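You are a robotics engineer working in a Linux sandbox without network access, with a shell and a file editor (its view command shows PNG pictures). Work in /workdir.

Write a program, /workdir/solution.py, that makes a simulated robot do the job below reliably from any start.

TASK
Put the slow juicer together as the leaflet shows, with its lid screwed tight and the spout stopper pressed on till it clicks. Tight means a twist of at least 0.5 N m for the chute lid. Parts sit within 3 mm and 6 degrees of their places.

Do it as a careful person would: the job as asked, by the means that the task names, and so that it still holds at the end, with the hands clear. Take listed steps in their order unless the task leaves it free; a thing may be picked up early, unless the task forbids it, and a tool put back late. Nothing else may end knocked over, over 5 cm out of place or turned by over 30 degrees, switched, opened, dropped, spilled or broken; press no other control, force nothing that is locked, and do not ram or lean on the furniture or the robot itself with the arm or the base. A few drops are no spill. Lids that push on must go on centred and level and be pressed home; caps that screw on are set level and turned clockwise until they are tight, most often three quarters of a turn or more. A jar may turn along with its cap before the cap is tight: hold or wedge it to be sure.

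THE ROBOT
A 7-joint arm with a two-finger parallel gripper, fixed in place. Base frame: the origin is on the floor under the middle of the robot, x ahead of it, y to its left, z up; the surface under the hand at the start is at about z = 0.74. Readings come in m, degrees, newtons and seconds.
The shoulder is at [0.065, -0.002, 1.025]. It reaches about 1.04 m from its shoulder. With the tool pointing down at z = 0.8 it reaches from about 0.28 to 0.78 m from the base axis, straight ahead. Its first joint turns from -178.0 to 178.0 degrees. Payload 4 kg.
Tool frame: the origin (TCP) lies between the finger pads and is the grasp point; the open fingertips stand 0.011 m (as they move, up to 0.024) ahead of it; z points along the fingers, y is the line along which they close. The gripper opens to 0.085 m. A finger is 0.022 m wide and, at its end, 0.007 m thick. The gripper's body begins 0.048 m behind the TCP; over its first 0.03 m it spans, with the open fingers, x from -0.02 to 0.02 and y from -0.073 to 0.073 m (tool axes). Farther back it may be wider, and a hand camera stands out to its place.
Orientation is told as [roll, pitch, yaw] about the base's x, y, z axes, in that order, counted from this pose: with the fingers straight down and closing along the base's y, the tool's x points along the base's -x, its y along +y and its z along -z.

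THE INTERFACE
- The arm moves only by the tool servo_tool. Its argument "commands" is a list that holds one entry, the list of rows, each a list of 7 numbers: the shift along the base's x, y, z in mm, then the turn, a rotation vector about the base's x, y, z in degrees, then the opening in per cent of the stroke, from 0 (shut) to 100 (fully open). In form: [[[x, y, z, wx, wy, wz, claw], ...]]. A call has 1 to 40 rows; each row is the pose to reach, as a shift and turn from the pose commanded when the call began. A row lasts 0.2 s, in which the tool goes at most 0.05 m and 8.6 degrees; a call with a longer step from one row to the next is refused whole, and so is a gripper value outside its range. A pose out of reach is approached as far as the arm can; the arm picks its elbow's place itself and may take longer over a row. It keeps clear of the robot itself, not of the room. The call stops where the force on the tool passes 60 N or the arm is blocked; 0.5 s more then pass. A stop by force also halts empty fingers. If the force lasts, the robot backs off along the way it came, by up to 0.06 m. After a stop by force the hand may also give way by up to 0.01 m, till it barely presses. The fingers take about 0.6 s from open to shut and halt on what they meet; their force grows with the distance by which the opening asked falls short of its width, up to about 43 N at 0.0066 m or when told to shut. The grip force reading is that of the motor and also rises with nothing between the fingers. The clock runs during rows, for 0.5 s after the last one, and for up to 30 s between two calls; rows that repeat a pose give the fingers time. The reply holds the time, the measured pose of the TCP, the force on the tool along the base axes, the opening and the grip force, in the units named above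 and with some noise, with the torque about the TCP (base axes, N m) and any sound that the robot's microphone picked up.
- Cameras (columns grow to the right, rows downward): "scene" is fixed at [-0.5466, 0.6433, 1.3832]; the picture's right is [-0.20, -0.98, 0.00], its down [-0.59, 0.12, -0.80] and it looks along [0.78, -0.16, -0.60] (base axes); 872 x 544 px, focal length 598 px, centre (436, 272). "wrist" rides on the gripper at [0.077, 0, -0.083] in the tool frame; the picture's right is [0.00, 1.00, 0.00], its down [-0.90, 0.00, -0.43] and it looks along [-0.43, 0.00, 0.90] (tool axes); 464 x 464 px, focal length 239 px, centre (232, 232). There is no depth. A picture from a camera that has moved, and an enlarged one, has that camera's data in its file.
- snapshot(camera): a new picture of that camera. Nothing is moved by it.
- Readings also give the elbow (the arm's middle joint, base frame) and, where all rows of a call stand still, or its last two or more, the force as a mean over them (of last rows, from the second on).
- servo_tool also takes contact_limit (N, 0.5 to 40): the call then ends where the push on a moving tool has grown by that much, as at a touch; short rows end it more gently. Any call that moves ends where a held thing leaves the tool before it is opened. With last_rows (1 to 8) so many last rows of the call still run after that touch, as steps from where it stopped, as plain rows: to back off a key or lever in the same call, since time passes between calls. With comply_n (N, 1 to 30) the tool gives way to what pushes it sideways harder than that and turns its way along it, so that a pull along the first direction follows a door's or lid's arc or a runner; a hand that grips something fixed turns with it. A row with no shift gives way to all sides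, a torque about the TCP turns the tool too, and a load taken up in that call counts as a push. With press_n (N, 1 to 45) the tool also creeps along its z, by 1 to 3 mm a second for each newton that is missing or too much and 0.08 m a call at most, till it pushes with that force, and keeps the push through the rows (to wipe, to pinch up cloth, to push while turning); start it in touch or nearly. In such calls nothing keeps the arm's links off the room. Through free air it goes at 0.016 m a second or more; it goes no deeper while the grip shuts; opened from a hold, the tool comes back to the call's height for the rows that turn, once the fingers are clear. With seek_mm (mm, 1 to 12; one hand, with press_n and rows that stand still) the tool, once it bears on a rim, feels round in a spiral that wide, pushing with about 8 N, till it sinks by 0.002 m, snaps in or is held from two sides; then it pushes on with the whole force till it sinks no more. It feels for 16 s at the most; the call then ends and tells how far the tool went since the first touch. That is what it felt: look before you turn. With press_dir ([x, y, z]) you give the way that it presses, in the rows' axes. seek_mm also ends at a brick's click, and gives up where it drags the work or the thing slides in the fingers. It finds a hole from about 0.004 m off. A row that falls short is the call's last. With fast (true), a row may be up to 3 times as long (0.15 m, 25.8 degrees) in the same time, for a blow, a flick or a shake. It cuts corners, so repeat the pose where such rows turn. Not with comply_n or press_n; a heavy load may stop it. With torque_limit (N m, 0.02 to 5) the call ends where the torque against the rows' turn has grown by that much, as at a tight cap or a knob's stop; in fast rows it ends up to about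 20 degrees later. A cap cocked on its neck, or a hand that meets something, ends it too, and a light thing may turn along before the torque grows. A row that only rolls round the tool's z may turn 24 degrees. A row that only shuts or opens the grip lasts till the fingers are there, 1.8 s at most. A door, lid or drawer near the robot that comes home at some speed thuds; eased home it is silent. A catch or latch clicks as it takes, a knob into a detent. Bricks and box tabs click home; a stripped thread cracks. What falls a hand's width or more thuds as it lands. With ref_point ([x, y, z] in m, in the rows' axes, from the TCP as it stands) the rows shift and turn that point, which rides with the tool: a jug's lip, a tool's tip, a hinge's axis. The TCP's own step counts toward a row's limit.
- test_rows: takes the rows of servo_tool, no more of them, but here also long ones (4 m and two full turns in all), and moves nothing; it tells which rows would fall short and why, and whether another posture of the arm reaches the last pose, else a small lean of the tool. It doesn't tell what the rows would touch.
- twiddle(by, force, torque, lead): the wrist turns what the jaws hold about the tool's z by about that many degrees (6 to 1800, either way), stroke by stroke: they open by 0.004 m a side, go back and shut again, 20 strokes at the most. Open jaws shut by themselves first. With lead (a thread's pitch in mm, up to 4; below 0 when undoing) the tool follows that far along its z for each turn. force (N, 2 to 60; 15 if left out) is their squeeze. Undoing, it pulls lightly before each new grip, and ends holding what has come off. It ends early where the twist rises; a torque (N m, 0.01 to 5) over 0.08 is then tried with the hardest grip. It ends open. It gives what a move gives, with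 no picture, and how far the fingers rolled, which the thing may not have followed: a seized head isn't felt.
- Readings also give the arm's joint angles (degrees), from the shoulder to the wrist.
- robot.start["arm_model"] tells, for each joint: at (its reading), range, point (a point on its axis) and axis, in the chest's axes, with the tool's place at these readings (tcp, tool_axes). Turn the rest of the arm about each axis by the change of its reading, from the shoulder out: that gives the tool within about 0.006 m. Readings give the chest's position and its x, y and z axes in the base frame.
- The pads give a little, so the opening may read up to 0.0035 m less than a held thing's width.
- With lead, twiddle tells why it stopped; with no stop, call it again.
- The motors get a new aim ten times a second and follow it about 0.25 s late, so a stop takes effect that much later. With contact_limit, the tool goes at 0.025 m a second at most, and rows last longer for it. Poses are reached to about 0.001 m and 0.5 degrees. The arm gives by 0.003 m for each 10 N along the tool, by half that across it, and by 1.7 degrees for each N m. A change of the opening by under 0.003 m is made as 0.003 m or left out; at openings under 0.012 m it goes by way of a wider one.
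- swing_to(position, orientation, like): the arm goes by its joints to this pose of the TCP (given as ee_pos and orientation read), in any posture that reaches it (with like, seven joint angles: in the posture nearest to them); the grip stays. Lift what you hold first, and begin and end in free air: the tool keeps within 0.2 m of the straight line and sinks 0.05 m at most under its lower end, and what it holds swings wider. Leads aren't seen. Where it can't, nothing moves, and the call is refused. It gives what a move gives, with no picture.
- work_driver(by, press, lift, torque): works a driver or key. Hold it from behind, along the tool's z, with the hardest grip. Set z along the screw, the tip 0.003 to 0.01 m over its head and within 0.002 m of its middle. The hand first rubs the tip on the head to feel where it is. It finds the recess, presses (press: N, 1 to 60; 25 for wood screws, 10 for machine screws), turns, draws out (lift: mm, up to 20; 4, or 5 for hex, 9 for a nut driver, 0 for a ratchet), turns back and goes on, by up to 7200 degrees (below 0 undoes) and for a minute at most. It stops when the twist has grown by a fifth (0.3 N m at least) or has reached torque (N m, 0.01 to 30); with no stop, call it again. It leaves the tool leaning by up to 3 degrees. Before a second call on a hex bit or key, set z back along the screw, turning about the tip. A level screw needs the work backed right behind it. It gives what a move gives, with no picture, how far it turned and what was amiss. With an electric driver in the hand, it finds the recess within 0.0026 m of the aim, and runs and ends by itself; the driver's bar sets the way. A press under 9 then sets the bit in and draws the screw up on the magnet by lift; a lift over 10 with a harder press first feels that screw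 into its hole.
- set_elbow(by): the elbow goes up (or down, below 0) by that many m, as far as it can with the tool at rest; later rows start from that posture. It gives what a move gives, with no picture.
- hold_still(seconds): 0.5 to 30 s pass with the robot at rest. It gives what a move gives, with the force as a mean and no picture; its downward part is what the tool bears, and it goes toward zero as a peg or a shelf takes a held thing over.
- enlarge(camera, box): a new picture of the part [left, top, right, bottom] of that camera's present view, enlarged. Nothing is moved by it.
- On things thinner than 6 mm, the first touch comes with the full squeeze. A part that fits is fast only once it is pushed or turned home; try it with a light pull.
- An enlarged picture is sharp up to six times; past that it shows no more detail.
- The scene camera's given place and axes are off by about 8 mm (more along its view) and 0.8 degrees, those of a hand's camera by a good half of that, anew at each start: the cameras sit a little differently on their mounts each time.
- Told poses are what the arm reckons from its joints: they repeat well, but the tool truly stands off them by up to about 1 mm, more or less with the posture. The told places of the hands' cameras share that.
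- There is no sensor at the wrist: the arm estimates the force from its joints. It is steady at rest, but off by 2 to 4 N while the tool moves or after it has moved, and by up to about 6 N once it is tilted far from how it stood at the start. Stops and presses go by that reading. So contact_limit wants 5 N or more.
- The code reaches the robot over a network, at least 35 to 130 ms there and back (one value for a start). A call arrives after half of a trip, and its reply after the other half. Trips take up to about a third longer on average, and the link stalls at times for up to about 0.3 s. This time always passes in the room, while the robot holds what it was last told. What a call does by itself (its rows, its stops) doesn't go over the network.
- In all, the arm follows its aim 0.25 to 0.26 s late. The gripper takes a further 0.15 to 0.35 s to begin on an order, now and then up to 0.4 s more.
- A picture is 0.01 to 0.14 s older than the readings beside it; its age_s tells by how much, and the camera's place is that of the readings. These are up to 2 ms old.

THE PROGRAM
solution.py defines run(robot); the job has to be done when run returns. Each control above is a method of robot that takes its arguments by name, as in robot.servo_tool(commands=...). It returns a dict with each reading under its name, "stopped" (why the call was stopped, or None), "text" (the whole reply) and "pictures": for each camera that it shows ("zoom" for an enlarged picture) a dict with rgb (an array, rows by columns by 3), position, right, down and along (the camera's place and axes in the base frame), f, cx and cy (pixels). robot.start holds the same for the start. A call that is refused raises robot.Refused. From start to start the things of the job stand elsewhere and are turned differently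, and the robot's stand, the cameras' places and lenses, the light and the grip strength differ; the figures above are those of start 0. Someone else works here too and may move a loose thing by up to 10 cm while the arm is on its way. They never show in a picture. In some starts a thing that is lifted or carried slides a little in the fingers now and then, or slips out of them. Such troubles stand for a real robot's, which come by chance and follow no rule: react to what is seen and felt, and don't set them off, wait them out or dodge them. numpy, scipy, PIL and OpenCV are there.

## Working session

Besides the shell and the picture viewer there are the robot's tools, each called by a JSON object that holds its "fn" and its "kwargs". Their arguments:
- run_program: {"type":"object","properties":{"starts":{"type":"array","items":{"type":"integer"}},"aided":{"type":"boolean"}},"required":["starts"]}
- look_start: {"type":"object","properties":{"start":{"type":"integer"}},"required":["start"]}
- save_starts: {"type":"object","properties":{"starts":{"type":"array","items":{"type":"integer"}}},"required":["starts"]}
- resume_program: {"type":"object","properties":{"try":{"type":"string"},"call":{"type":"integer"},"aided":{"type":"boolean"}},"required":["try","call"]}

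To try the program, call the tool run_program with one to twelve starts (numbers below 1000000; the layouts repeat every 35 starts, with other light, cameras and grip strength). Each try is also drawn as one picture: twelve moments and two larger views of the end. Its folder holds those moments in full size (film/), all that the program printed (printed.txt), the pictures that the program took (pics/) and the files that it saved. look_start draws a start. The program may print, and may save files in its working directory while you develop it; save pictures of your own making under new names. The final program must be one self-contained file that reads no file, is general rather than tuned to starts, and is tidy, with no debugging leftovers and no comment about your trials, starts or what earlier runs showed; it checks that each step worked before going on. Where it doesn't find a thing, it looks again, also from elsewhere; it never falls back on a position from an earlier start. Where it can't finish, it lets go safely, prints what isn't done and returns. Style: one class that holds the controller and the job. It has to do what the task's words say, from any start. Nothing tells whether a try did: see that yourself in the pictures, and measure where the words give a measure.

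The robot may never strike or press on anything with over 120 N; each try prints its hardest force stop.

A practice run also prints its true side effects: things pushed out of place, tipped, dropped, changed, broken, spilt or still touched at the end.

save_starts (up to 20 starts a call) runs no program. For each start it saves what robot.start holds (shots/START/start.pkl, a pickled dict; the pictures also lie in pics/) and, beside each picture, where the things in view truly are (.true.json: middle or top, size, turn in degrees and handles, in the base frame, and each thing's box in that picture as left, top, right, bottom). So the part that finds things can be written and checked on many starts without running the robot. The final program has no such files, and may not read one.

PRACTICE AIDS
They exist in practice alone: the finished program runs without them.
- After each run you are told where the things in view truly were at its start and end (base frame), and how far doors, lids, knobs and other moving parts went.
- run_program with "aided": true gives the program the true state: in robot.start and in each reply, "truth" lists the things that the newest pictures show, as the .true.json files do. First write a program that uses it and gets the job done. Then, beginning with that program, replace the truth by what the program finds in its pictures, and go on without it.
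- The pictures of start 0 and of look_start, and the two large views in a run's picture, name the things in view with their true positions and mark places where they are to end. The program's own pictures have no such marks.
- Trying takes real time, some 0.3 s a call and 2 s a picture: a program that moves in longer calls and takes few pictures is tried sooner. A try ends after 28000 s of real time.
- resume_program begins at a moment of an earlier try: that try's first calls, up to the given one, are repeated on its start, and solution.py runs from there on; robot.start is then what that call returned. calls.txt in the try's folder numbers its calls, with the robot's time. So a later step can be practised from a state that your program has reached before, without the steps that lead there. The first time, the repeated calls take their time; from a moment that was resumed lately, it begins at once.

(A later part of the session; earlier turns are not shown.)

```bash
cd /workdir && wc -l src/*.py && cat dev/build.sh && cat src/a_geom.py src/b_parts.py
```

```text
  102 src/a_geom.py
  153 src/b_parts.py
  113 src/c_arm.py
  338 src/d_sight.py
  612 src/e_job.py
 1318 total
#!/bin/bash
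# build.sh final|log
cd /workdir; cat src/[a-e]_*.py > dev/built.py
if [ "$1" = final ]; then cp dev/built.py solution.py; else cat dev/built.py dev/log.py > solution.py; [ -n "$2" ] && cat dev/$2.py >> solution.py; fi
python3 -m py_compile solution.py && wc -l solution.py
"""Puts the slow juicer together, part by part in the order of its leaflet.

Lengths are in mm and angles in degrees. A pose is a 4 x 4 matrix; a part's own frame has its
origin in the middle of its foot and z up its axis. Parts are found by matching the edges and
colours of simple solid models to the pictures of the hand camera.
"""
from contextlib import suppress
from itertools import product
from operator import itemgetter
from types import SimpleNamespace

import cv2
import numpy as np
from numpy.linalg import inv, norm
from scipy.spatial import ConvexHull, cKDTree
from scipy.spatial.transform import Rotation

TABLE, TRAY, TRAY_RIM, OVER_PARTS, OVER_ALL = 740.0, 744.0, 756.0, 850.0, 1115.0
SHOULDER = np.array([60.0, 0.0, 1025.0])
UPPER_ARM, FOREARM, WRIST_TO_TCP = 421.0, 314.0, 310.0
STROKE = 85.3
STEEPEST_LEAN = 63.0
DOWN = np.diag([-1.0, 1.0, -1.0, 1.0])

first = itemgetter(0)


# ---------------------------------------------------------------- geometry

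def pose(shift=(0, 0, 0), turn=(0, 0, 0)):
    """The pose, or stack of poses, with this translation and rotation vector."""
    shift, turn = np.broadcast_arrays(np.asarray(shift, float), np.asarray(turn, float))
    result = np.zeros(shift.shape[:-1] + (4, 4))
    result[..., :3, :3] = Rotation.from_rotvec(np.radians(turn)).as_matrix()
    result[..., :3, 3] = shift
    result[..., 3, 3] = 1
    return result


def spin(angle):
    return pose(turn=(0, 0, angle))


def raised(at, height):
    return pose((0, 0, height)) @ at


def swung(at, pivot, turn):
    return pose(pivot, turn) @ pose(np.negative(pivot)) @ at


def apply(at, points):
    return np.asarray(points) @ at[:3, :3].T + at[:3, 3]


def unit(vectors):
    return vectors / (norm(vectors, axis=-1, keepdims=True) + 1e-9)


def ring(angles):
    return np.stack([np.cos(angles), np.sin(angles), np.zeros_like(angles)], -1)


def heading(vector):
    return np.degrees(np.arctan2(vector[1], vector[0]))


def wrapped(angle):
    return (angle + 180) % 360 - 180


def turn_of(at):
    return Rotation.from_matrix(at[:3, :3]).as_rotvec(degrees=True)


def angle_between(a, b):
    return np.degrees(np.arccos(np.clip(unit(a) @ unit(b), -1, 1)))


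def tilt_of(at):
    return np.degrees(np.arccos(np.clip(at[2, 2], -1, 1)))


def yaw_of(at):
    """The turn about the vertical that is left when the tilt is taken out."""
    return np.degrees(np.arctan2(at[1, 0] - at[0, 1], at[0, 0] + at[1, 1]))


def grid(*axes):
    return np.stack(np.meshgrid(*axes, indexing="ij"), -1).reshape(-1, len(axes)).astype(float)


def span(reach, step):
    return np.arange(-round(reach / step), round(reach / step) + 1) * step


def tumbles(step):
    """Turns that point a part's axis every way, about step apart."""
    return [spin(yaw) @ pose(turn=(0, tilt, 0)) for tilt in range(0, 181, step)
            for yaw in np.linspace(0, 360, int(360 / step * np.sin(np.radians(tilt))) + 1, endpoint=False)]


# ---------------------------------------------------------------- the parts

# A colour: its hue, how far the hue may differ, and the saturations and relative brightnesses
# at which it does not fit and at which it fits fully.
COLOURS = {
    "black": (0, 180, (-1, 0), (0.65, 0.45)),
    "pale": (0, 180, (0.6, 0.45), (0.3, 0.5)),
    "red": (0, 14, (0.35, 0.5), (0.05, 0.15)),
    "brown": (22, 8, (0.33, 0.48), (1.05, 0.8)),
    "yellow": (48, 14, (0.5, 0.65), (0.1, 0.2)),
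    "green": (100, 35, (0.25, 0.4), (0.03, 0.1)),
}


def lathe(profile, edges, colour=None, x=0, clear=False, sides=True):
    """A solid of revolution about the vertical through (x, 0).

    profile lists its (radius, height) corners, edges those of them that show as a circle.
    """
    profile, centre = np.array(profile, float), np.array([x, 0.0, 0.0])
    skin = []
    for a, b in zip(profile, profile[1:]):
        count = int(norm(b - a) / 4) + 1
        for r, z in a + np.outer(np.arange(count) + 0.5, b - a) / count:
            skin.append(r * ring(np.linspace(0, 2 * np.pi, int(1.4 * r) + 4, endpoint=False)) + (x, 0, z))
    return SimpleNamespace(profile=profile, circles=profile[list(edges)], centre=centre, faces=None,
                           colour=colour, clear=clear, sides=sides, skin=np.vstack(skin))


def block(xs, ys, zs, colour=None, rounding=(0, 0)):
    """A box; its upright edges at the low and the high end of x may be rounded."""
    corners = []
    for sx, sy, z in grid((-1, 1), (-1, 1), zs):
        r = rounding[int(sx > 0)]
        arc = r * (ring(np.linspace(0, np.pi / 2, 7 if r else 1)) - (1, 1, 0)) * (sx, sy, 0)
        corners.append(arc + (xs[int(sx > 0)], ys[int(sy > 0)], z))
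    corners = np.vstack(corners)
    faces = ConvexHull(corners).equations
    skin = grid(*[np.linspace(a + 2, b - 2, int((b - a) / 8) + 2) for a, b in (xs, ys, zs)])
    skin = skin[(skin @ faces[:, :3].T + faces[:, 3]).max(1) < 0]
    return SimpleNamespace(corners=corners, faces=faces, colour=colour, clear=False, skin=skin)


def grip(z, bite, width, release=12, leans=(0, 60), radius=0, slope=0, floor=-np.inf):
    """A way to hold a part: the pads meet at (radius, z) and reach bite past that point.

    The fingers may lean off the part's axis by leans, keep above floor and open by release to let go.
    """
    opening, release = min(STROKE, width + 21), width + release
    return SimpleNamespace(**locals())


def seat(host, x, z, entry, caught, drop=0, play=5.0):
    """Where a part's foot ends: within play of x on its host, and z over the table.

    It may first touch at the height entry, can only go home from under caught, and is let go drop early.
    """
    return SimpleNamespace(**locals())


def part(name, solids, seat=None, grips=(), keyed=False):
    """Only the first grip suits the seat; the others serve to stand a fallen part up."""
    skin = np.vstack([solid.skin for solid in solids])
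    radius, height = np.vstack([solid.profile for solid in solids if solid.faces is None]).max(0)
    middle, tree = np.array([0, 0, height / 2]), cKDTree(skin)
    size = norm(skin - middle, axis=1).max()
    good_fit, sure_fit = (0.40, 0.50) if solids[0].clear else (0.48, 0.60)
    return SimpleNamespace(**locals())


def resting(thing, turned, place):
    """The part, turned like that, with its middle over a place and its lowest point level with it."""
    x, y, _ = apply(turned, thing.middle)
    return pose(np.subtract(place, (x, y, apply(turned, thing.skin)[:, 2].min()))) @ turned


def stable_poses(thing):
    """The poses in which a part lies still on a flat surface through the origin."""
    tilts, skin = np.arange(181), thing.skin - thing.skin.mean(0)
    heights = np.array([-apply(pose(turn=(0, tilt, 0)), skin)[:, 2].min() for tilt in tilts])
    return [resting(thing, spin(yaw) @ pose(turn=(0, tilt, 0)), (0, 0, 0))
            for tilt in tilts if heights[tilt] == heights[abs(tilts - tilt) < 20].min()
            for yaw in range(0, 360 if 0 < tilt < 180 else 1, 10)]


def rocked(thing, at, turn):
    """The part turned about its middle, in its own axes."""
    return at @ swung(np.eye(4), thing.middle, turn)


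BASE = part("base", [
    lathe([(66, 0), (66, 60), (64, 95), (60.5, 115), (0, 115)], (), "red", sides=False),
    lathe([(61.2, 115.2), (61.2, 122.3), (58, 122.5), (56.5, 119.5)], (0, 1, 2)),
    lathe([(6.1, 115), (6.1, 151.5), (4, 155), (0, 155)], (1, 2)),
    block((-149.8, 149.8), (-44.4, 44.4), (1, 9.4), "black", (22, 40)),
    block((-13, -8), (-70, -60), (108, 133), "black"),
    block((8, 13), (-70, -60), (108, 133), "black"),
], keyed=True)
CROWN = part("top of the base", BASE.solids[1:3])
CUP = [(0, 0), (30, 0), (31.5, 85), (28.5, 85), (27, 4), (0, 4)]
CUP_GRIPS = [grip(75, 15, 62.4, 14), grip(20, 15, 60.7, leans=(60, 170))]
JUICE_CUP = part("juice cup", [lathe(CUP, (1, 2, 3, 4), "pale", clear=True)],
                 seat(BASE, -108, 9.7, 14, 12, play=1.8), CUP_GRIPS)
PULP_CUP = part("pulp cup", [lathe(CUP, (1, 2, 3), "black")],
                seat(BASE, 108, 9.7, 14, 12, play=1.8), CUP_GRIPS)
SIEVE = part("foam sieve", [
    lathe([(0, 0), (20, 0), (26.5, 15.5), (31.5, 16), (31.4, 24), (25.6, 24), (24, 16), (18, 2), (0, 2)],
          (1, 3, 4, 5), "pale"),
], seat(JUICE_CUP, 0, 79, 95, 92, drop=8, play=2.8),
    [grip(20, 11, 62.8), grip(17, 11, 62.8, leans=(60, 170))])
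BOWL = part("bowl", [
    lathe([(7, 0), (55.5, 1), (55.6, 74.8), (52.5, 75), (52.5, 4.5), (7.2, 3.6)], (1, 2, 3, 4, 5), clear=True),
    lathe([(7, 28), (7, 39), (0, 39)], (1,), "black", x=-88),
    block((55, 103), (-12, 12), (12, 33), "black"),
    block((-6, 6), (-69, -56), (9.5, 17.7), "red"),
], seat(BASE, 0, 115, 155, 119), [grip(64, 17, 4, 14, (0, 50), radius=54)], keyed=True)
STOPPER = part("spout stopper", [
    lathe([(7.5, 0), (10.5, 0), (10.5, 18), (0, 18)], (0, 1, 2), "green"),
], seat(BOWL, -88, 149, 155, 153.5, drop=4, play=12),
    [grip(13, 8.5, 20.8), grip(8, 8.5, 20.8, leans=(30, 170))])
SEAL = part("shaft seal", [
    lathe([(6.5, 0), (14, 0), (15, 1), (15, 11), (14, 12), (6.5, 11.2), (6.5, 0)], (0, 2, 3, 5), "yellow"),
], seat(BASE, 0, 120, 155, 152, drop=25), [grip(8.8, 5.8, 30, 8)])
CAGE = part("wiper cage", [
    lathe([(46, 48.3), (50.8, 48.3), (50.8, 58), (48, 58), (46, 55), (46, 48.3)], (0, 1, 2, 3), "pale"),
    lathe([(46, 0), (50.8, 2), (50.8, 8), (46, 8), (46, 0)], (0, 1, 2, 3), "pale"),
], seat(BOWL, 0, 120, 190, 186, drop=23),
    [grip(55.5, 5.5, 6, 8, radius=48.5), grip(3, 5.5, 6, 8, (120, 170), radius=48.5)])
BASKET = part("strainer basket", [
    lathe([(44.5, 52), (44.8, 65.7), (41.8, 66), (41.4, 52.5)], (0, 1, 2, 3), "black"),
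    lathe([(41.4, 52.5), (28, 4), (16.4, 3), (16.4, 0), (30, 0), (43.5, 52)], (2, 4)),
], seat(BASE, 0, 120, 190, 170, drop=19),
    [grip(62.5, 7.5, 4.8, 8, radius=43), grip(4, 8, 63, leans=(60, 170))])
AUGER = part("auger", [
    lathe([(0, 0), (22, 0), (27, 38), (12, 48.3)], (2, 3), "brown", sides=False),
    lathe([(12, 48.3), (9, 48.3), (9, 60), (0, 60)], (1, 2), "brown"),
], seat(BASE, 0, 132, 186, 149), [grip(56.5, 6.5, 18, floor=48), grip(34, 10, 54, leans=(0, 170))])
LID = part("chute lid", [
    lathe([(59.5, 0), (59.5, 13), (58.9, 13.6), (23.5, 30), (23.4, 80), (21, 80), (21, 28.2), (56.3, 10)],
          (0, 2, 4, 5, 6, 7), "pale", clear=True),
], seat(BOWL, 0, 180, 193, 188, drop=5), [grip(69, 19, 47.2, 15, (0, 100), floor=33)])
HOPPER = part("hopper", [
    lathe([(24.7, 0.8), (28, 0), (28.2, 17.5), (46.5, 38.5), (46.5, 40), (43, 40), (21.1, 17), (21.1, 14),
           (24.7, 14), (24.7, 0.8)], (0, 1, 4, 5, 6), "black"),
], seat(LID, 0, 246, 260, 255),
    [grip(32.5, 9, 5.6, 16, (0, 35), radius=38.6, slope=44), grip(5, 8, 56.3, leans=(80, 170))])
PUSHER = part("pusher", [
    lathe([(0, 0), (20, 0), (20, 62), (26, 63), (26, 65.6), (13, 71), (13, 83), (16.1, 90), (15, 96), (0, 96)],
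          (1, 4, 7, 8), "red"),
], seat(HOPPER, 0, 206, 286, 250), [grip(90, 11, 31.6, 14, floor=73), grip(20, 10, 40, leans=(60, 170))])
STEPS = [JUICE_CUP, PULP_CUP, SIEVE, BOWL, STOPPER, SEAL, CAGE, BASKET, AUGER, LID, HOPPER, PUSHER]
```

```bash
cd /workdir && cat src/c_arm.py
```

```text
# ---------------------------------------------------------------- the arm and its hand

def tip_ahead(opening):
    """How far the fingertips stand ahead of the TCP: the fingers swing on parallel links."""
    return np.sqrt(57.15 ** 2 - (opening / 2 - 6.2) ** 2) - 33.15


def hand_balls(opening):
    """Balls (x, y, z, radius) that fill the fingers, the hand and its camera, in the tool frame."""
    half, tip = opening / 2, tip_ahead(opening)
    side = [(x, half + r, tip - back, r) for x in (-7, 7) for r, back in ((4, 4), (7, 17), (7, 30))]
    side += [(0, half + 17, tip - 52, 14), (0, half / 2 + 37, tip / 2 - 61, 14), (0, 58, -72, 14),
             (58, 27, -152, 20)]
    body = [(0, 0, -68, 20), (81, 0, -97, 17), (55, 0, -108, 12), (-43, 0, -92, 17)]
    body += [(0, 0, -back, 44) for back in range(115, 340, 40)]
    return np.vstack([side, np.array(side) * (1, -1, 1, 1), body])


def in_reach(points):
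    return abs(norm((points - SHOULDER)[..., :2], axis=-1) - 600) < 370


def wrist_of(tool):
    return apply(tool, (0, 0, -WRIST_TO_TCP)) - SHOULDER


def roll_of(tool):
    """About what the last joint reads at this pose."""
    return wrapped(yaw_of(tool @ DOWN) - heading(wrist_of(tool)) - 180)


def bend_of(tool):
    """About how far the hand is bent off the forearm at this pose."""
    wrist = wrist_of(tool)
    stretch = norm(wrist)
    slope = np.arcsin(wrist[2] / stretch) - np.arccos(
        min(1, (stretch ** 2 + FOREARM ** 2 - UPPER_ARM ** 2) / (2 * stretch * FOREARM)))
    return angle_between(np.append(np.cos(slope) * unit(wrist[:2]), np.sin(slope)), tool[:3, 2])


def strain(tool):
    """0 for an easy pose of the tool, more towards the arm's limits, infinite beyond them."""
    wrist = wrist_of(tool)
    stretch, roll = norm(wrist), abs(roll_of(tool))
    if stretch > 724 or norm(wrist[:2]) < 230 or roll > 140:
        return np.inf
    bend = bend_of(tool)
    return np.inf if bend > 112 else max(0, stretch - 705) / 8 + max(0, bend - 102) / 4 + (roll / 100) ** 4


def hand_over(point, roll, lean=0):
    """The tool at a point, pointing down but for a lean away from the robot."""
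    return pose(point, (0, 0, heading(point - SHOULDER))) @ pose(turn=(0, -lean, 0)) @ spin(180 + roll) @ DOWN


def drawn_back(tool, distance):
    return tool @ pose((0, 0, -distance))


def crowding(tool, opening, obstacles):
    """0 where the hand has room on its way in, more the nearer it comes to the obstacles or the trays."""
    balls = hand_balls(opening)
    centres, radii = apply(tool, balls[:, :3]), balls[:, 3]
    gaps = np.min([obstacles.query(centres - back * tool[:3, 2], distance_upper_bound=60)[0]
                   for back in (0, 25)], 0)
    gaps = np.minimum(gaps, np.where(radii > 10, centres[:, 2] - TRAY_RIM, np.inf)) - radii
    return np.sum(np.maximum(0, 12 - gaps) ** 2 / 60 + 10 * np.maximum(0, 1 - gaps))


def hold_on(thing, grip, at, yaw, flip, lean):
    """The tool's pose in a part's frame, as deep as the fingertips can go, or None."""
    pivot = (spin(yaw) @ pose((0, grip.radius, grip.z), (-grip.slope, 0, 0)) @ spin(flip)
             @ pose(turn=(0, lean, 0)) @ DOWN)
    if tilt_of(at @ pivot @ DOWN) > STEEPEST_LEAN:
        return None
    ground = apply(at, thing.skin)[:, 2].min() + 2
    balls = np.array([ball for ball in hand_balls(grip.width) if ball[3] > 10])
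    for across in (0, -7, 7):
        for bite in np.arange(grip.bite, 2.4, -1):
            tips = grid((across - 11, across + 11), (-grip.width / 2 - 7, grip.width / 2 + 7), [bite])
            if apply(pivot, tips)[:, 2].min() >= grip.floor and apply(at @ pivot, tips)[:, 2].min() >= ground:
                hold = pivot @ pose((across, 0, bite - tip_ahead(grip.width)))
                if (thing.tree.query(apply(hold, balls[:, :3]))[0] > balls[:, 3]).all():
                    return hold
    return None


def way_between(start, goal):
    """Poses one row apart that lead the wrist round the shoulder, within its reach, from start to goal."""
    def split(tool):
        wrist, level = wrist_of(tool), tool @ DOWN
        return np.array([heading(wrist), norm(wrist[:2]), tool[2, 3], roll_of(tool),
                         *turn_of(spin(-yaw_of(level)) @ level)])

    def join(bearing, radius, height, roll, *lean):
        tool = spin(bearing + roll + 180) @ pose((0, 0, height), lean) @ DOWN
        for nearer in range(0, 300, 5):
            tool[:2, 3] += ((radius - nearer) * ring(np.radians(bearing)) - wrist_of(tool))[:2]
            if norm(wrist_of(tool)) < 728 and bend_of(tool) < 114:
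                break
        return tool

    a, b = split(start), split(goal)
    count = 1
    while True:
        way = [start] + [join(*(a + (b - a) * i / count)) for i in range(1, count + 1)]
        longest = max(max(norm(q[:3, 3] - p[:3, 3]) / 40, norm(turn_of(q @ inv(p))) / 7.5)
                      for p, q in zip(way, way[1:]))
        if longest <= 1 or count > 200:
            return way[1:]
        count = int(count * longest) + 1
```

```bash
cd /workdir && cat -n src/d_sight.py
```

```text
     1	# ---------------------------------------------------------------- what a model looks like
     2	
     3	def outline(solid, eye, spacing):
     4	    """Points and tangents of the edges of a solid as seen from eye, hidden ones included."""
     5	    points, tangents, lines = [np.zeros((0, 3))], [np.zeros((0, 3))], []
     6	    if solid.faces is None:
     7	        for r, z in solid.circles:
     8	            angles = np.linspace(0, 2 * np.pi, max(20, int(2 * np.pi * r / spacing)), endpoint=False)
     9	            points.append(solid.centre + r * ring(angles) + (0, 0, z))
    10	            tangents.append(ring(angles + np.pi / 2))
    11	        x, y, z = eye - solid.centre
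    12	        for (r0, z0), (r1, z1) in zip(solid.profile, solid.profile[1:]):
    13	            if solid.sides and z1 > z0 + 5:
    14	                grazing = (r0 + (r1 - r0) * (z - z0) / (z1 - z0)) / (np.hypot(x, y) + 1e-9)
    15	                if abs(grazing) < 0.9:
    16	                    for out in ring(np.arctan2(y, x) + np.arccos(grazing) * np.array([-1, 1])):
    17	                        lines.append(solid.centre + [r0 * out + (0, 0, z0), r1 * out + (0, 0, z1)])
    18	    else:
    19	        rays = solid.corners - eye
    20	        axes = np.linalg.svd(rays.mean(0)[None])[2]
    21	        hull = cv2.convexHull(np.float32(rays @ axes[1:].T / (rays @ axes[:1].T)), returnPoints=False)
    22	        lines = zip(solid.corners[hull[:, 0]], solid.corners[np.roll(hull[:, 0], 1)])
    23	    for a, b in lines:
    24	        count = int(norm(b - a) / spacing + 0.7)
    25	        points.append(a + np.outer(np.arange(count) + 0.5, b - a) / max(count, 1))
    26	        tangents.append(np.tile(unit(b - a), (count, 1)))
    27	    return np.vstack(points), np.vstack(tangents)
    28	
    29	
    30	def hidden(solids, points, eye, or_veiled=False):
    31	    """Which of the points the opaque solids hide from eye, or the clear ones veil."""
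    32	    rays = unit(eye - points)
    33	    result = np.zeros(len(points), bool)
    34	    for solid in solids:
    35	        if solid.faces is not None:
    36	            slope = rays @ solid.faces[:, :3].T + 1e-12
    37	            meet = -(points @ solid.faces[:, :3].T + solid.faces[:, 3] + 0.3) / slope
    38	            result |= np.where(slope < 0, meet, 0).max(1) < np.where(slope > 0, meet, np.inf).min(1)
    39	        elif or_veiled or not solid.clear:
    40	            (r0, z0), (r1, z1) = solid.profile[:-1].T, solid.profile[1:].T + [[0], [0.01]]
    41	            (x, y, z), (u, v, w) = (points - solid.centre).T[..., None], rays.T[..., None]
    42	            flare = (r1 - r0) / (z1 - z0)
    43	            radius = r0 + flare * (z - z0)
    44	            a, b = u * u + v * v - (flare * w) ** 2 + 1e-12, x * u + y * v - radius * flare * w
    45	            square = b * b - a * (x * x + y * y - radius * radius)
    46	            for sign in (-1, 1):
    47	                meet = (sign * np.sqrt(np.maximum(square, 0)) - b) / a
    48	                along = (z + meet * w - z0) / (z1 - z0)
    49	                result |= ((square > 0) & (meet > 1) & (along > 0) & (along < 1)).any(1)
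    50	    return result
    51	
    52	
    53	def visible_edges(thing, at, eye):
    54	    """The edge points and tangents of a part at a pose that it does not hide itself."""
    55	    eye = apply(inv(at), eye)
    56	    points, tangents = map(np.vstack, zip(*[outline(s, eye, thing.radius / 11) for s in thing.solids]))
    57	    seen = ~hidden(thing.solids, points, eye)
    58	    return apply(at, points[seen]), tangents[seen] @ at[:3, :3].T
    59	
    60	
    61	def hand_mask(view):
    62	    """1 where the hand camera's picture is free of the fingers, else 0."""
    63	    half, tip = view.opening / 2, tip_ahead(view.opening)
    64	    mask = np.ones(view.image.shape[:2], np.uint8)
    65	    pieces = [(12, [(half - 0.7, tip + 1), (half + 8, tip + 1), (half + 15, tip - 10),
    66	                    (half + 15, tip - 50), (half - 0.7, tip - 50)]),
    67	              (20, [(half - 1, tip - 39), (half + 14, tip - 36), (half + 33, tip - 45), (73, -75),
    68	                    (60, -95), (4, -80)]),
    69	              (20, [(0, -65), (20, -65), (60, -90), (0, -90)]), (38, [(0, -78), (40, -78), (40, -85), (0, -85)])]
    70	    for depth, corners in pieces:
    71	        for side in (-1, 1):
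    72	            points = [(x, side * y, z) for y, z in corners for x in (-depth, depth)]
    73	            pixels = np.clip(project(view, apply(view.tool, points)), -3e4, 3e4)
    74	            cv2.fillConvexPoly(mask, cv2.convexHull(pixels.astype(np.int32)), 0)
    75	    return mask.astype(np.float32)
    76	
    77	
    78	# ---------------------------------------------------------------- what a picture shows
    79	
    80	def camera_of(picture):
    81	    """The pose that a picture tells of its camera."""
    82	    axes = Rotation.from_matrix(np.transpose([picture[k] for k in ("right", "down", "along")]))
    83	    return pose(1000 * np.array(picture["position"]), axes.as_rotvec(degrees=True))
    84	
    85	
    86	def view_of(picture, **more):
    87	    image = cv2.GaussianBlur(np.float32(picture["rgb"]), (0, 0), 0.7)
    88	    return SimpleNamespace(image=image, free=np.ones_like(image[..., 0]), maps={}, camera=camera_of(picture),
    89	                           f=picture["f"], centre=(picture["cx"] - 0.5, picture["cy"] - 0.5), **more)
    90	
    91	
    92	def mounted(view, mount):
    93	    """Sets up a view of the hand camera for this pose of the camera on the tool."""
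    94	    view.camera, view.maps = view.tool @ mount, {}
    95	    view.free = hand_mask(view)
    96	    return view
    97	
    98	
    99	def unexplained(view, others):
   100	    """The view without the edges of the parts that are known to be there."""
   101	    free = view.free.copy()
   102	    for other, at in others:
   103	        points, tangents = visible_edges(other, at, view.camera[:3, 3])
   104	        dashes = project(view, points[:, None] + other.radius / 22 * tangents[:, None] * [[-1], [1]])
   105	        cv2.polylines(free, list(np.int32(np.clip(dashes + 0.5, -3e4, 3e4))), False, 0, 3)
   106	    return SimpleNamespace(**{**vars(view), "free": free, "maps": {}})
   107	
   108	
   109	def project(view, points):
   110	    local = apply(inv(view.camera), points)
   111	    return np.float32(local[..., :2] / np.maximum(local[..., 2:], 1) * view.f + view.centre)
   112	
   113	
   114	def sample(image, pixels):
   115	    values = cv2.remap(image, pixels.reshape(len(pixels), -1, 2), None, cv2.INTER_LINEAR)
   116	    return values.reshape(pixels.shape[:-1] + image.shape[2:])
   117	
   118	
   119	def ramp(value, zero, one):
   120	    return np.clip((value - zero) / (one - zero), 0, 1)
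   121	
   122	
   123	def colour_map(view, colour):
   124	    """For each pixel, from 0 to 1, how well it fits the named colour."""
   125	    if colour not in view.maps:
   126	        hue, saturation, value = cv2.split(cv2.cvtColor(view.image / 255, cv2.COLOR_RGB2HSV))
   127	        middle, half, saturations, values = COLOURS[colour]
   128	        without_glare = saturation * (1 + ramp(value, 0.9, 1))
   129	        view.maps[colour] = np.float32(
   130	            view.free * ramp(abs(wrapped(hue - middle)), half + 5, half)
   131	            * np.maximum(ramp(saturation, *saturations), ramp(without_glare, *saturations))
   132	            * ramp(value / np.percentile(value, 85), *values))
   133	    return view.maps[colour]
   134	
   135	
   136	def edge_maps(view, slack):
   137	    """For 12 directions: is there such an edge within slack pixels, more than usual thereabouts?"""
   138	    if slack not in view.maps:
   139	        dx, dy = (cv2.Scharr(view.image, -1, *order) / 32 for order in ((1, 0), (0, 1)))
   140	        xx, xy, yy = (cv2.GaussianBlur(p.mean(2), (0, 0), 0.6) for p in (dx * dx, dx * dy, dy * dy))
   141	        energy, across = xx + yy, np.degrees(np.arctan2(2 * xy, xx - yy))
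   142	        crest = ramp(energy / (cv2.GaussianBlur(energy, (0, 0), 2) + 1e-6), 0.6, 1.1)
   143	        strength = crest * energy / (energy + 0.5 + 4 * np.percentile(energy, 35)) * view.free
   144	        disc = cv2.getStructuringElement(cv2.MORPH_ELLIPSE, (2 * slack + 1,) * 2)
   145	        maps = [cv2.dilate(np.float32(strength * np.exp(-(wrapped(across - 30 * k - 180) / 32) ** 2)), disc)
   146	                for k in range(12)]
   147	        maps = [(m - cv2.blur(m, (8 * slack + 13,) * 2)) * view.free for m in maps]
   148	        view.maps[slack] = np.pad(np.array(maps)[:, 1:-1, 1:-1], ((0, 0), (1, 1), (1, 1)))
   149	    return view.maps[slack]
   150	
   151	
   152	def coloured_spots(thing, at):
   153	    """Each colour of a part, with a few points that should show it."""
   154	    return [(s.colour, apply(at, 0.92 * s.skin[::len(s.skin) // 37 + 1] + 0.08 * s.skin.mean(0)))
   155	            for s in thing.solids if s.colour]
   156	
   157	
   158	def scan(thing, views, at, shifts, step):
   159	    """Scores the part at a pose moved by each of the shifts, which lie about step apart."""
   160	    edges, colours, room = np.zeros((3, len(shifts)))
   161	    for view in views:
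   162	        height, width = view.free.shape
   163	        middle = apply(at, thing.middle)
   164	        if (abs(project(view, middle) - width / 2) > 0.65 * width).any():
   165	            continue
   166	        lens = np.array([[view.f, 0, view.centre[0] + 0.5], [0, view.f, view.centre[1] + 0.5], [0, 0, 1]])
   167	        lens = lens @ inv(view.camera)[:3]
   168	        moves = np.float32(lens[:, :3] @ shifts.T)[:, None]
   169	
   170	        def pixels(points):
   171	            u, v, w = np.float32(apply(lens, points).T)[..., None] + moves
   172	            return (np.int32(np.clip(v / w, 0, height - 1)) * width + np.int32(np.clip(u / w, 0, width - 1)))
   173	
   174	        points, tangents = visible_edges(thing, at, view.camera[:3, 3])
   175	        scale = view.f / apply(lens, middle)[2]
   176	        cells = np.round(project(view, points) / (scale * max(step, thing.radius / 11)))
   177	        chosen = np.sort(np.unique(cells @ (1, 1j), return_index=True)[1])
   178	        chosen = chosen[::len(chosen) // 150 + 1]
   179	        points, tangents = points[chosen], tangents[chosen]
   180	        direction = np.int32(np.round(heading((project(view, points + tangents) - project(view, points)).T) / 15))
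   181	        maps = edge_maps(view, int(np.clip(0.55 * step * scale + 0.4, 1, 9)))
   182	        edges += maps.take(pixels(points) + direction[:, None] % 12 * width * height).mean(0)
   183	        for colour, spots in coloured_spots(thing, at):
   184	            where = pixels(spots)
   185	            colours += colour_map(view, colour).take(where).mean(0)
   186	            room += view.free.take(where).mean(0)
   187	    return edges * (colours + 0.02) / (room + 0.02)
   188	
   189	
   190	def edge_offsets(thing, view, at, others, reach):
   191	    """Looks across each edge of the model, up to reach mm, for the edge in the picture.
   192	
   193	    Gives the points, the directions looked along, the offsets found and the trust in them, and
   194	    what each point is worth: less where points crowd in the picture or lie behind a clear wall.
   195	    """
   196	    eye = view.camera[:3, 3]
   197	    points, tangents = visible_edges(thing, at, eye)
   198	    seen = sample(view.free, project(view, points)) > 0.99
   199	    for other, where in others:
   200	        seen &= ~hidden(other.solids, apply(inv(where), points), apply(inv(where), eye))
   201	    seen[0] = True
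   202	    points, tangents = points[seen], tangents[seen]
   203	    normals = unit(np.cross(points - eye, tangents))
   204	    pixel = max(norm(points.mean(0) - eye) / view.f, 0.12)
   205	    reach = max(reach, 2 * pixel)
   206	    steps = span(reach + 2 * pixel, pixel / 2)
   207	    strip = (points[:, None, None] + steps[:, None, None] * normals[:, None, None]
   208	             + span(3 * pixel, 1.5 * pixel)[:, None] * tangents[:, None, None])
   209	    strip = sample(view.image, project(view, strip))
   210	    slope = norm((strip[:, 4:] - strip[:, :-4]).mean(2), axis=2)
   211	    skew = norm(strip[:, 3:-3, -1] - strip[:, 3:-3, 0], axis=2)
   212	    before, here, after = slope[:, :-2], slope[:, 1:-1], slope[:, 2:]
   213	    offsets = steps[3:-3] + pixel / 4 * (after - before) / np.maximum(2 * here - before - after, 1e-6)
   214	    doubt = 12 + 0.1 * here.max(1)[:, None] ** 2 + 0.7 * skew ** 2
   215	    trust = (here > before) * (here >= after) * here ** 2 / (here ** 2 + doubt)
   216	    best = np.arange(len(points)), np.argmax(trust * np.exp(-(steps[3:-3] / reach) ** 2), 1)
   217	    rays = unit(points - eye) * norm(points.mean(0) - eye)
   218	    alone = 1 / cKDTree(rays).query_ball_point(rays, thing.radius / 7, return_length=True)
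   219	    veiled = hidden([s for s in thing.solids if s.clear], apply(inv(at), points), apply(inv(at), eye), True)
   220	    return SimpleNamespace(points=points, normals=normals, trust=trust[best], share=seen.mean(),
   221	                           worth=alone / alone.mean() * np.where(veiled, 0.4, 1),
   222	                           offsets=np.clip(offsets[best], -reach, reach), blur=np.hypot(0.25, 0.5 * pixel))
   223	
   224	
   225	def refine(thing, views, at, freedom, others=(), reach=3.0, prior=None, mount_freedom=(1e-3,) * 6):
   226	    """Pulls a pose onto the edges in the views by robust least squares.
   227	
   228	    freedom tells how far it may stray from the prior along and about the base's axes, and
   229	    mount_freedom the same of the camera on the tool. The result holds the pose, the camera's
   230	    correction, the share of the part that is in sight and the quality of the match (0 to 1).
   231	    """
   232	    prior, nudge = at if prior is None else prior, np.eye(4)
   233	    stiffness = np.diag(1 / np.square([*freedom, *mount_freedom]))
   234	    for window in np.append(np.geomspace(reach, 1.0, 7), [1.0, 1.0]):
   235	        middle = apply(at, thing.middle)
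   236	        strayed = np.concatenate([middle - apply(prior, thing.middle), turn_of(at @ inv(prior)),
   237	                                  nudge[:3, 3], turn_of(nudge)])
   238	        matrix, pull, fitting, worth, share = stiffness.copy(), -stiffness @ strayed, 0, 5, 0
   239	        for view in views:
   240	            view = SimpleNamespace(**{**vars(view), "camera": view.camera @ nudge})
   241	            found = edge_offsets(thing, view, at, others, window)
   242	            normals, eye, axes = found.normals, view.camera[:3, 3], view.camera[:3, :3]
   243	            rows = np.hstack([normals, np.radians(np.cross(found.points - middle, normals)),
   244	                              -normals @ axes, np.radians(np.cross(eye - found.points, normals)) @ axes])
   245	            fits = found.trust / (1 + (found.offsets / max(window / 1.5, 2 * found.blur)) ** 2) ** 2
   246	            weights = fits / found.blur ** 2 / 10
   247	            matrix += rows.T * weights @ rows
   248	            pull += rows.T @ (weights * found.offsets)
   249	            fitting, worth, share = fitting + fits @ found.worth, worth + found.worth.sum(), max(share, found.share)
   250	        step = np.linalg.solve(matrix, pull)
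   251	        at = pose(middle + step[:3], step[3:6]) @ pose(-middle) @ at
   252	        nudge = nudge @ pose(step[6:9], step[9:])
   253	    colours = room = 0.02
   254	    for view in views:
   255	        for colour, spots in coloured_spots(thing, at):
   256	            seen = np.ones(len(spots), bool)
   257	            for other, where in others:
   258	                seen &= ~hidden(other.solids, apply(inv(where), spots), apply(inv(where), view.camera[:3, 3]), True)
   259	            colours += np.mean(seen * sample(colour_map(view, colour), project(view, spots)))
   260	            room += np.mean(seen * sample(view.free, project(view, spots)))
   261	    quality = fitting / worth * ramp(colours / room, 0.1, 0.42) * ramp(share, 0, 0.25)
   262	    return SimpleNamespace(at=at, nudge=nudge, share=share, quality=quality, evidence=quality * worth ** 0.2)
   263	
   264	
   265	def best_guesses(thing, views, poses, shifts, step, count, apart=0):
   266	    """The best few (score, pose) out of the given poses moved by the shifts.
   267	
   268	    The shifts are taken tile by tile, since a part looks different from place to place.
   269	    """
   270	    ranked, best = [], []
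   271	    tiles = np.round((shifts - shifts.mean(0)) / 130) @ (1, 100, 10000)
   272	    for tile in np.unique(tiles):
   273	        near = shifts[tiles == tile]
   274	        for at in poses:
   275	            scores = scan(thing, views, pose(near.mean(0)) @ at, near - near.mean(0), step)
   276	            for _ in range(count):
   277	                top = scores.argmax()
   278	                ranked.append((scores[top], near[top], at))
   279	                scores[norm(near - near[top], axis=1) < max(apart, 2.5 * step)] = -np.inf
   280	    for score, shift, at in sorted(ranked, key=lambda entry: -entry[0]):
   281	        at = pose(shift) @ at
   282	        if all(norm(apply(at - other, thing.middle)) >= apart for _, other in best):
   283	            best.append((score, at))
   284	        if len(best) == count:
   285	            break
   286	    return best
   287	
   288	
   289	def sweep(thing, views, poses, shifts, step, count, apart=0):
   290	    """Like best_guesses, where a keyed part may be turned any way about its axis."""
   291	    if not thing.keyed:
   292	        return best_guesses(thing, views, poses, shifts, step, count, apart)
   293	    body = part(thing.name, [s for s in thing.solids if s.faces is None and not s.centre.any()])
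   294	    turned = [best_guesses(thing, views, [at @ spin(yaw) for yaw in range(0, 360, 5)], np.zeros((1, 3)), step + 2, 1)[0]
   295	              for _, at in best_guesses(body, views, poses, shifts, step, count + 2, apart)]
   296	    return sorted(turned, key=lambda entry: -entry[0])[:count]
   297	
   298	
   299	def match(thing, views, guesses, freedom, **more):
   300	    """The best fit from the guesses; where the part may tilt, it is rocked out of false fits."""
   301	    def best_of(poses):
   302	        return max((refine(thing, views, at, freedom, **more) for at in poses), key=lambda fit: fit.evidence)
   303	
   304	    best = best_of(at for _, at in guesses)
   305	    if max(freedom[3:5]) > 1:
   306	        best = best_of([best.at] + [best.at @ swung(np.eye(4), (0, 0, z), 3 * axis) for z in (0, thing.height)
   307	                                    for axis in ring(np.radians(np.arange(0, 360, 60)))])
   308	    return best
   309	
   310	
   311	def red_patch(view):
   312	    """Where the largest red patch in a view lies that could be the base, or None."""
   313	    red = cv2.morphologyEx(np.uint8(colour_map(view, "red") > 0.5), cv2.MORPH_OPEN, np.ones((7, 7)))
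   314	    _, _, sizes, middles = cv2.connectedComponentsWithStats(red)
   315	    for index in np.argsort(-sizes[1:, cv2.CC_STAT_AREA]) + 1:
   316	        ray = view.camera[:3, :3] @ np.append((middles[index] - view.centre) / view.f, 1)
   317	        depth = (TABLE + 85 - view.camera[2, 3]) / min(ray[2], -0.01)
   318	        point = view.camera[:3, 3] + depth * ray
   319	        if 3500 < sizes[index, cv2.CC_STAT_AREA] * (depth / view.f) ** 2 < 45000 and in_reach(point):
   320	            return point
   321	    return None
   322	
   323	
   324	def calibrated(views, rough, mount):
   325	    """Fits the base and the camera's place on the tool to views taken from several sides.
   326	
   327	    The camera's error turns with the hand while the base stays, which tells the two apart.
   328	    """
   329	    rows, seen = [], []
   330	    for view in views:
   331	        shifts = grid(span(39, 3), span(39, 3), span(24, 4)) @ view.camera[:3, :3].T
   332	        fit = match(CROWN, [view], best_guesses(CROWN, [view], [rough], shifts, 3, 3), (20, 20, 20, 0.1, 0.1, 0.1))
   333	        rows.append(fit.quality ** 2 * np.hstack([np.eye(3)[:, :2], -view.camera[:3, :3]]))
   334	        seen.append(fit.quality ** 2 * (fit.at[:3, 3] - (0, 0, TABLE)))
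   335	    x, y, *error = np.linalg.lstsq(np.vstack(rows), np.concatenate(seen), rcond=None)[0]
   336	    return pose((x, y, TABLE)), mount @ pose(error)
   337	
   338	
```

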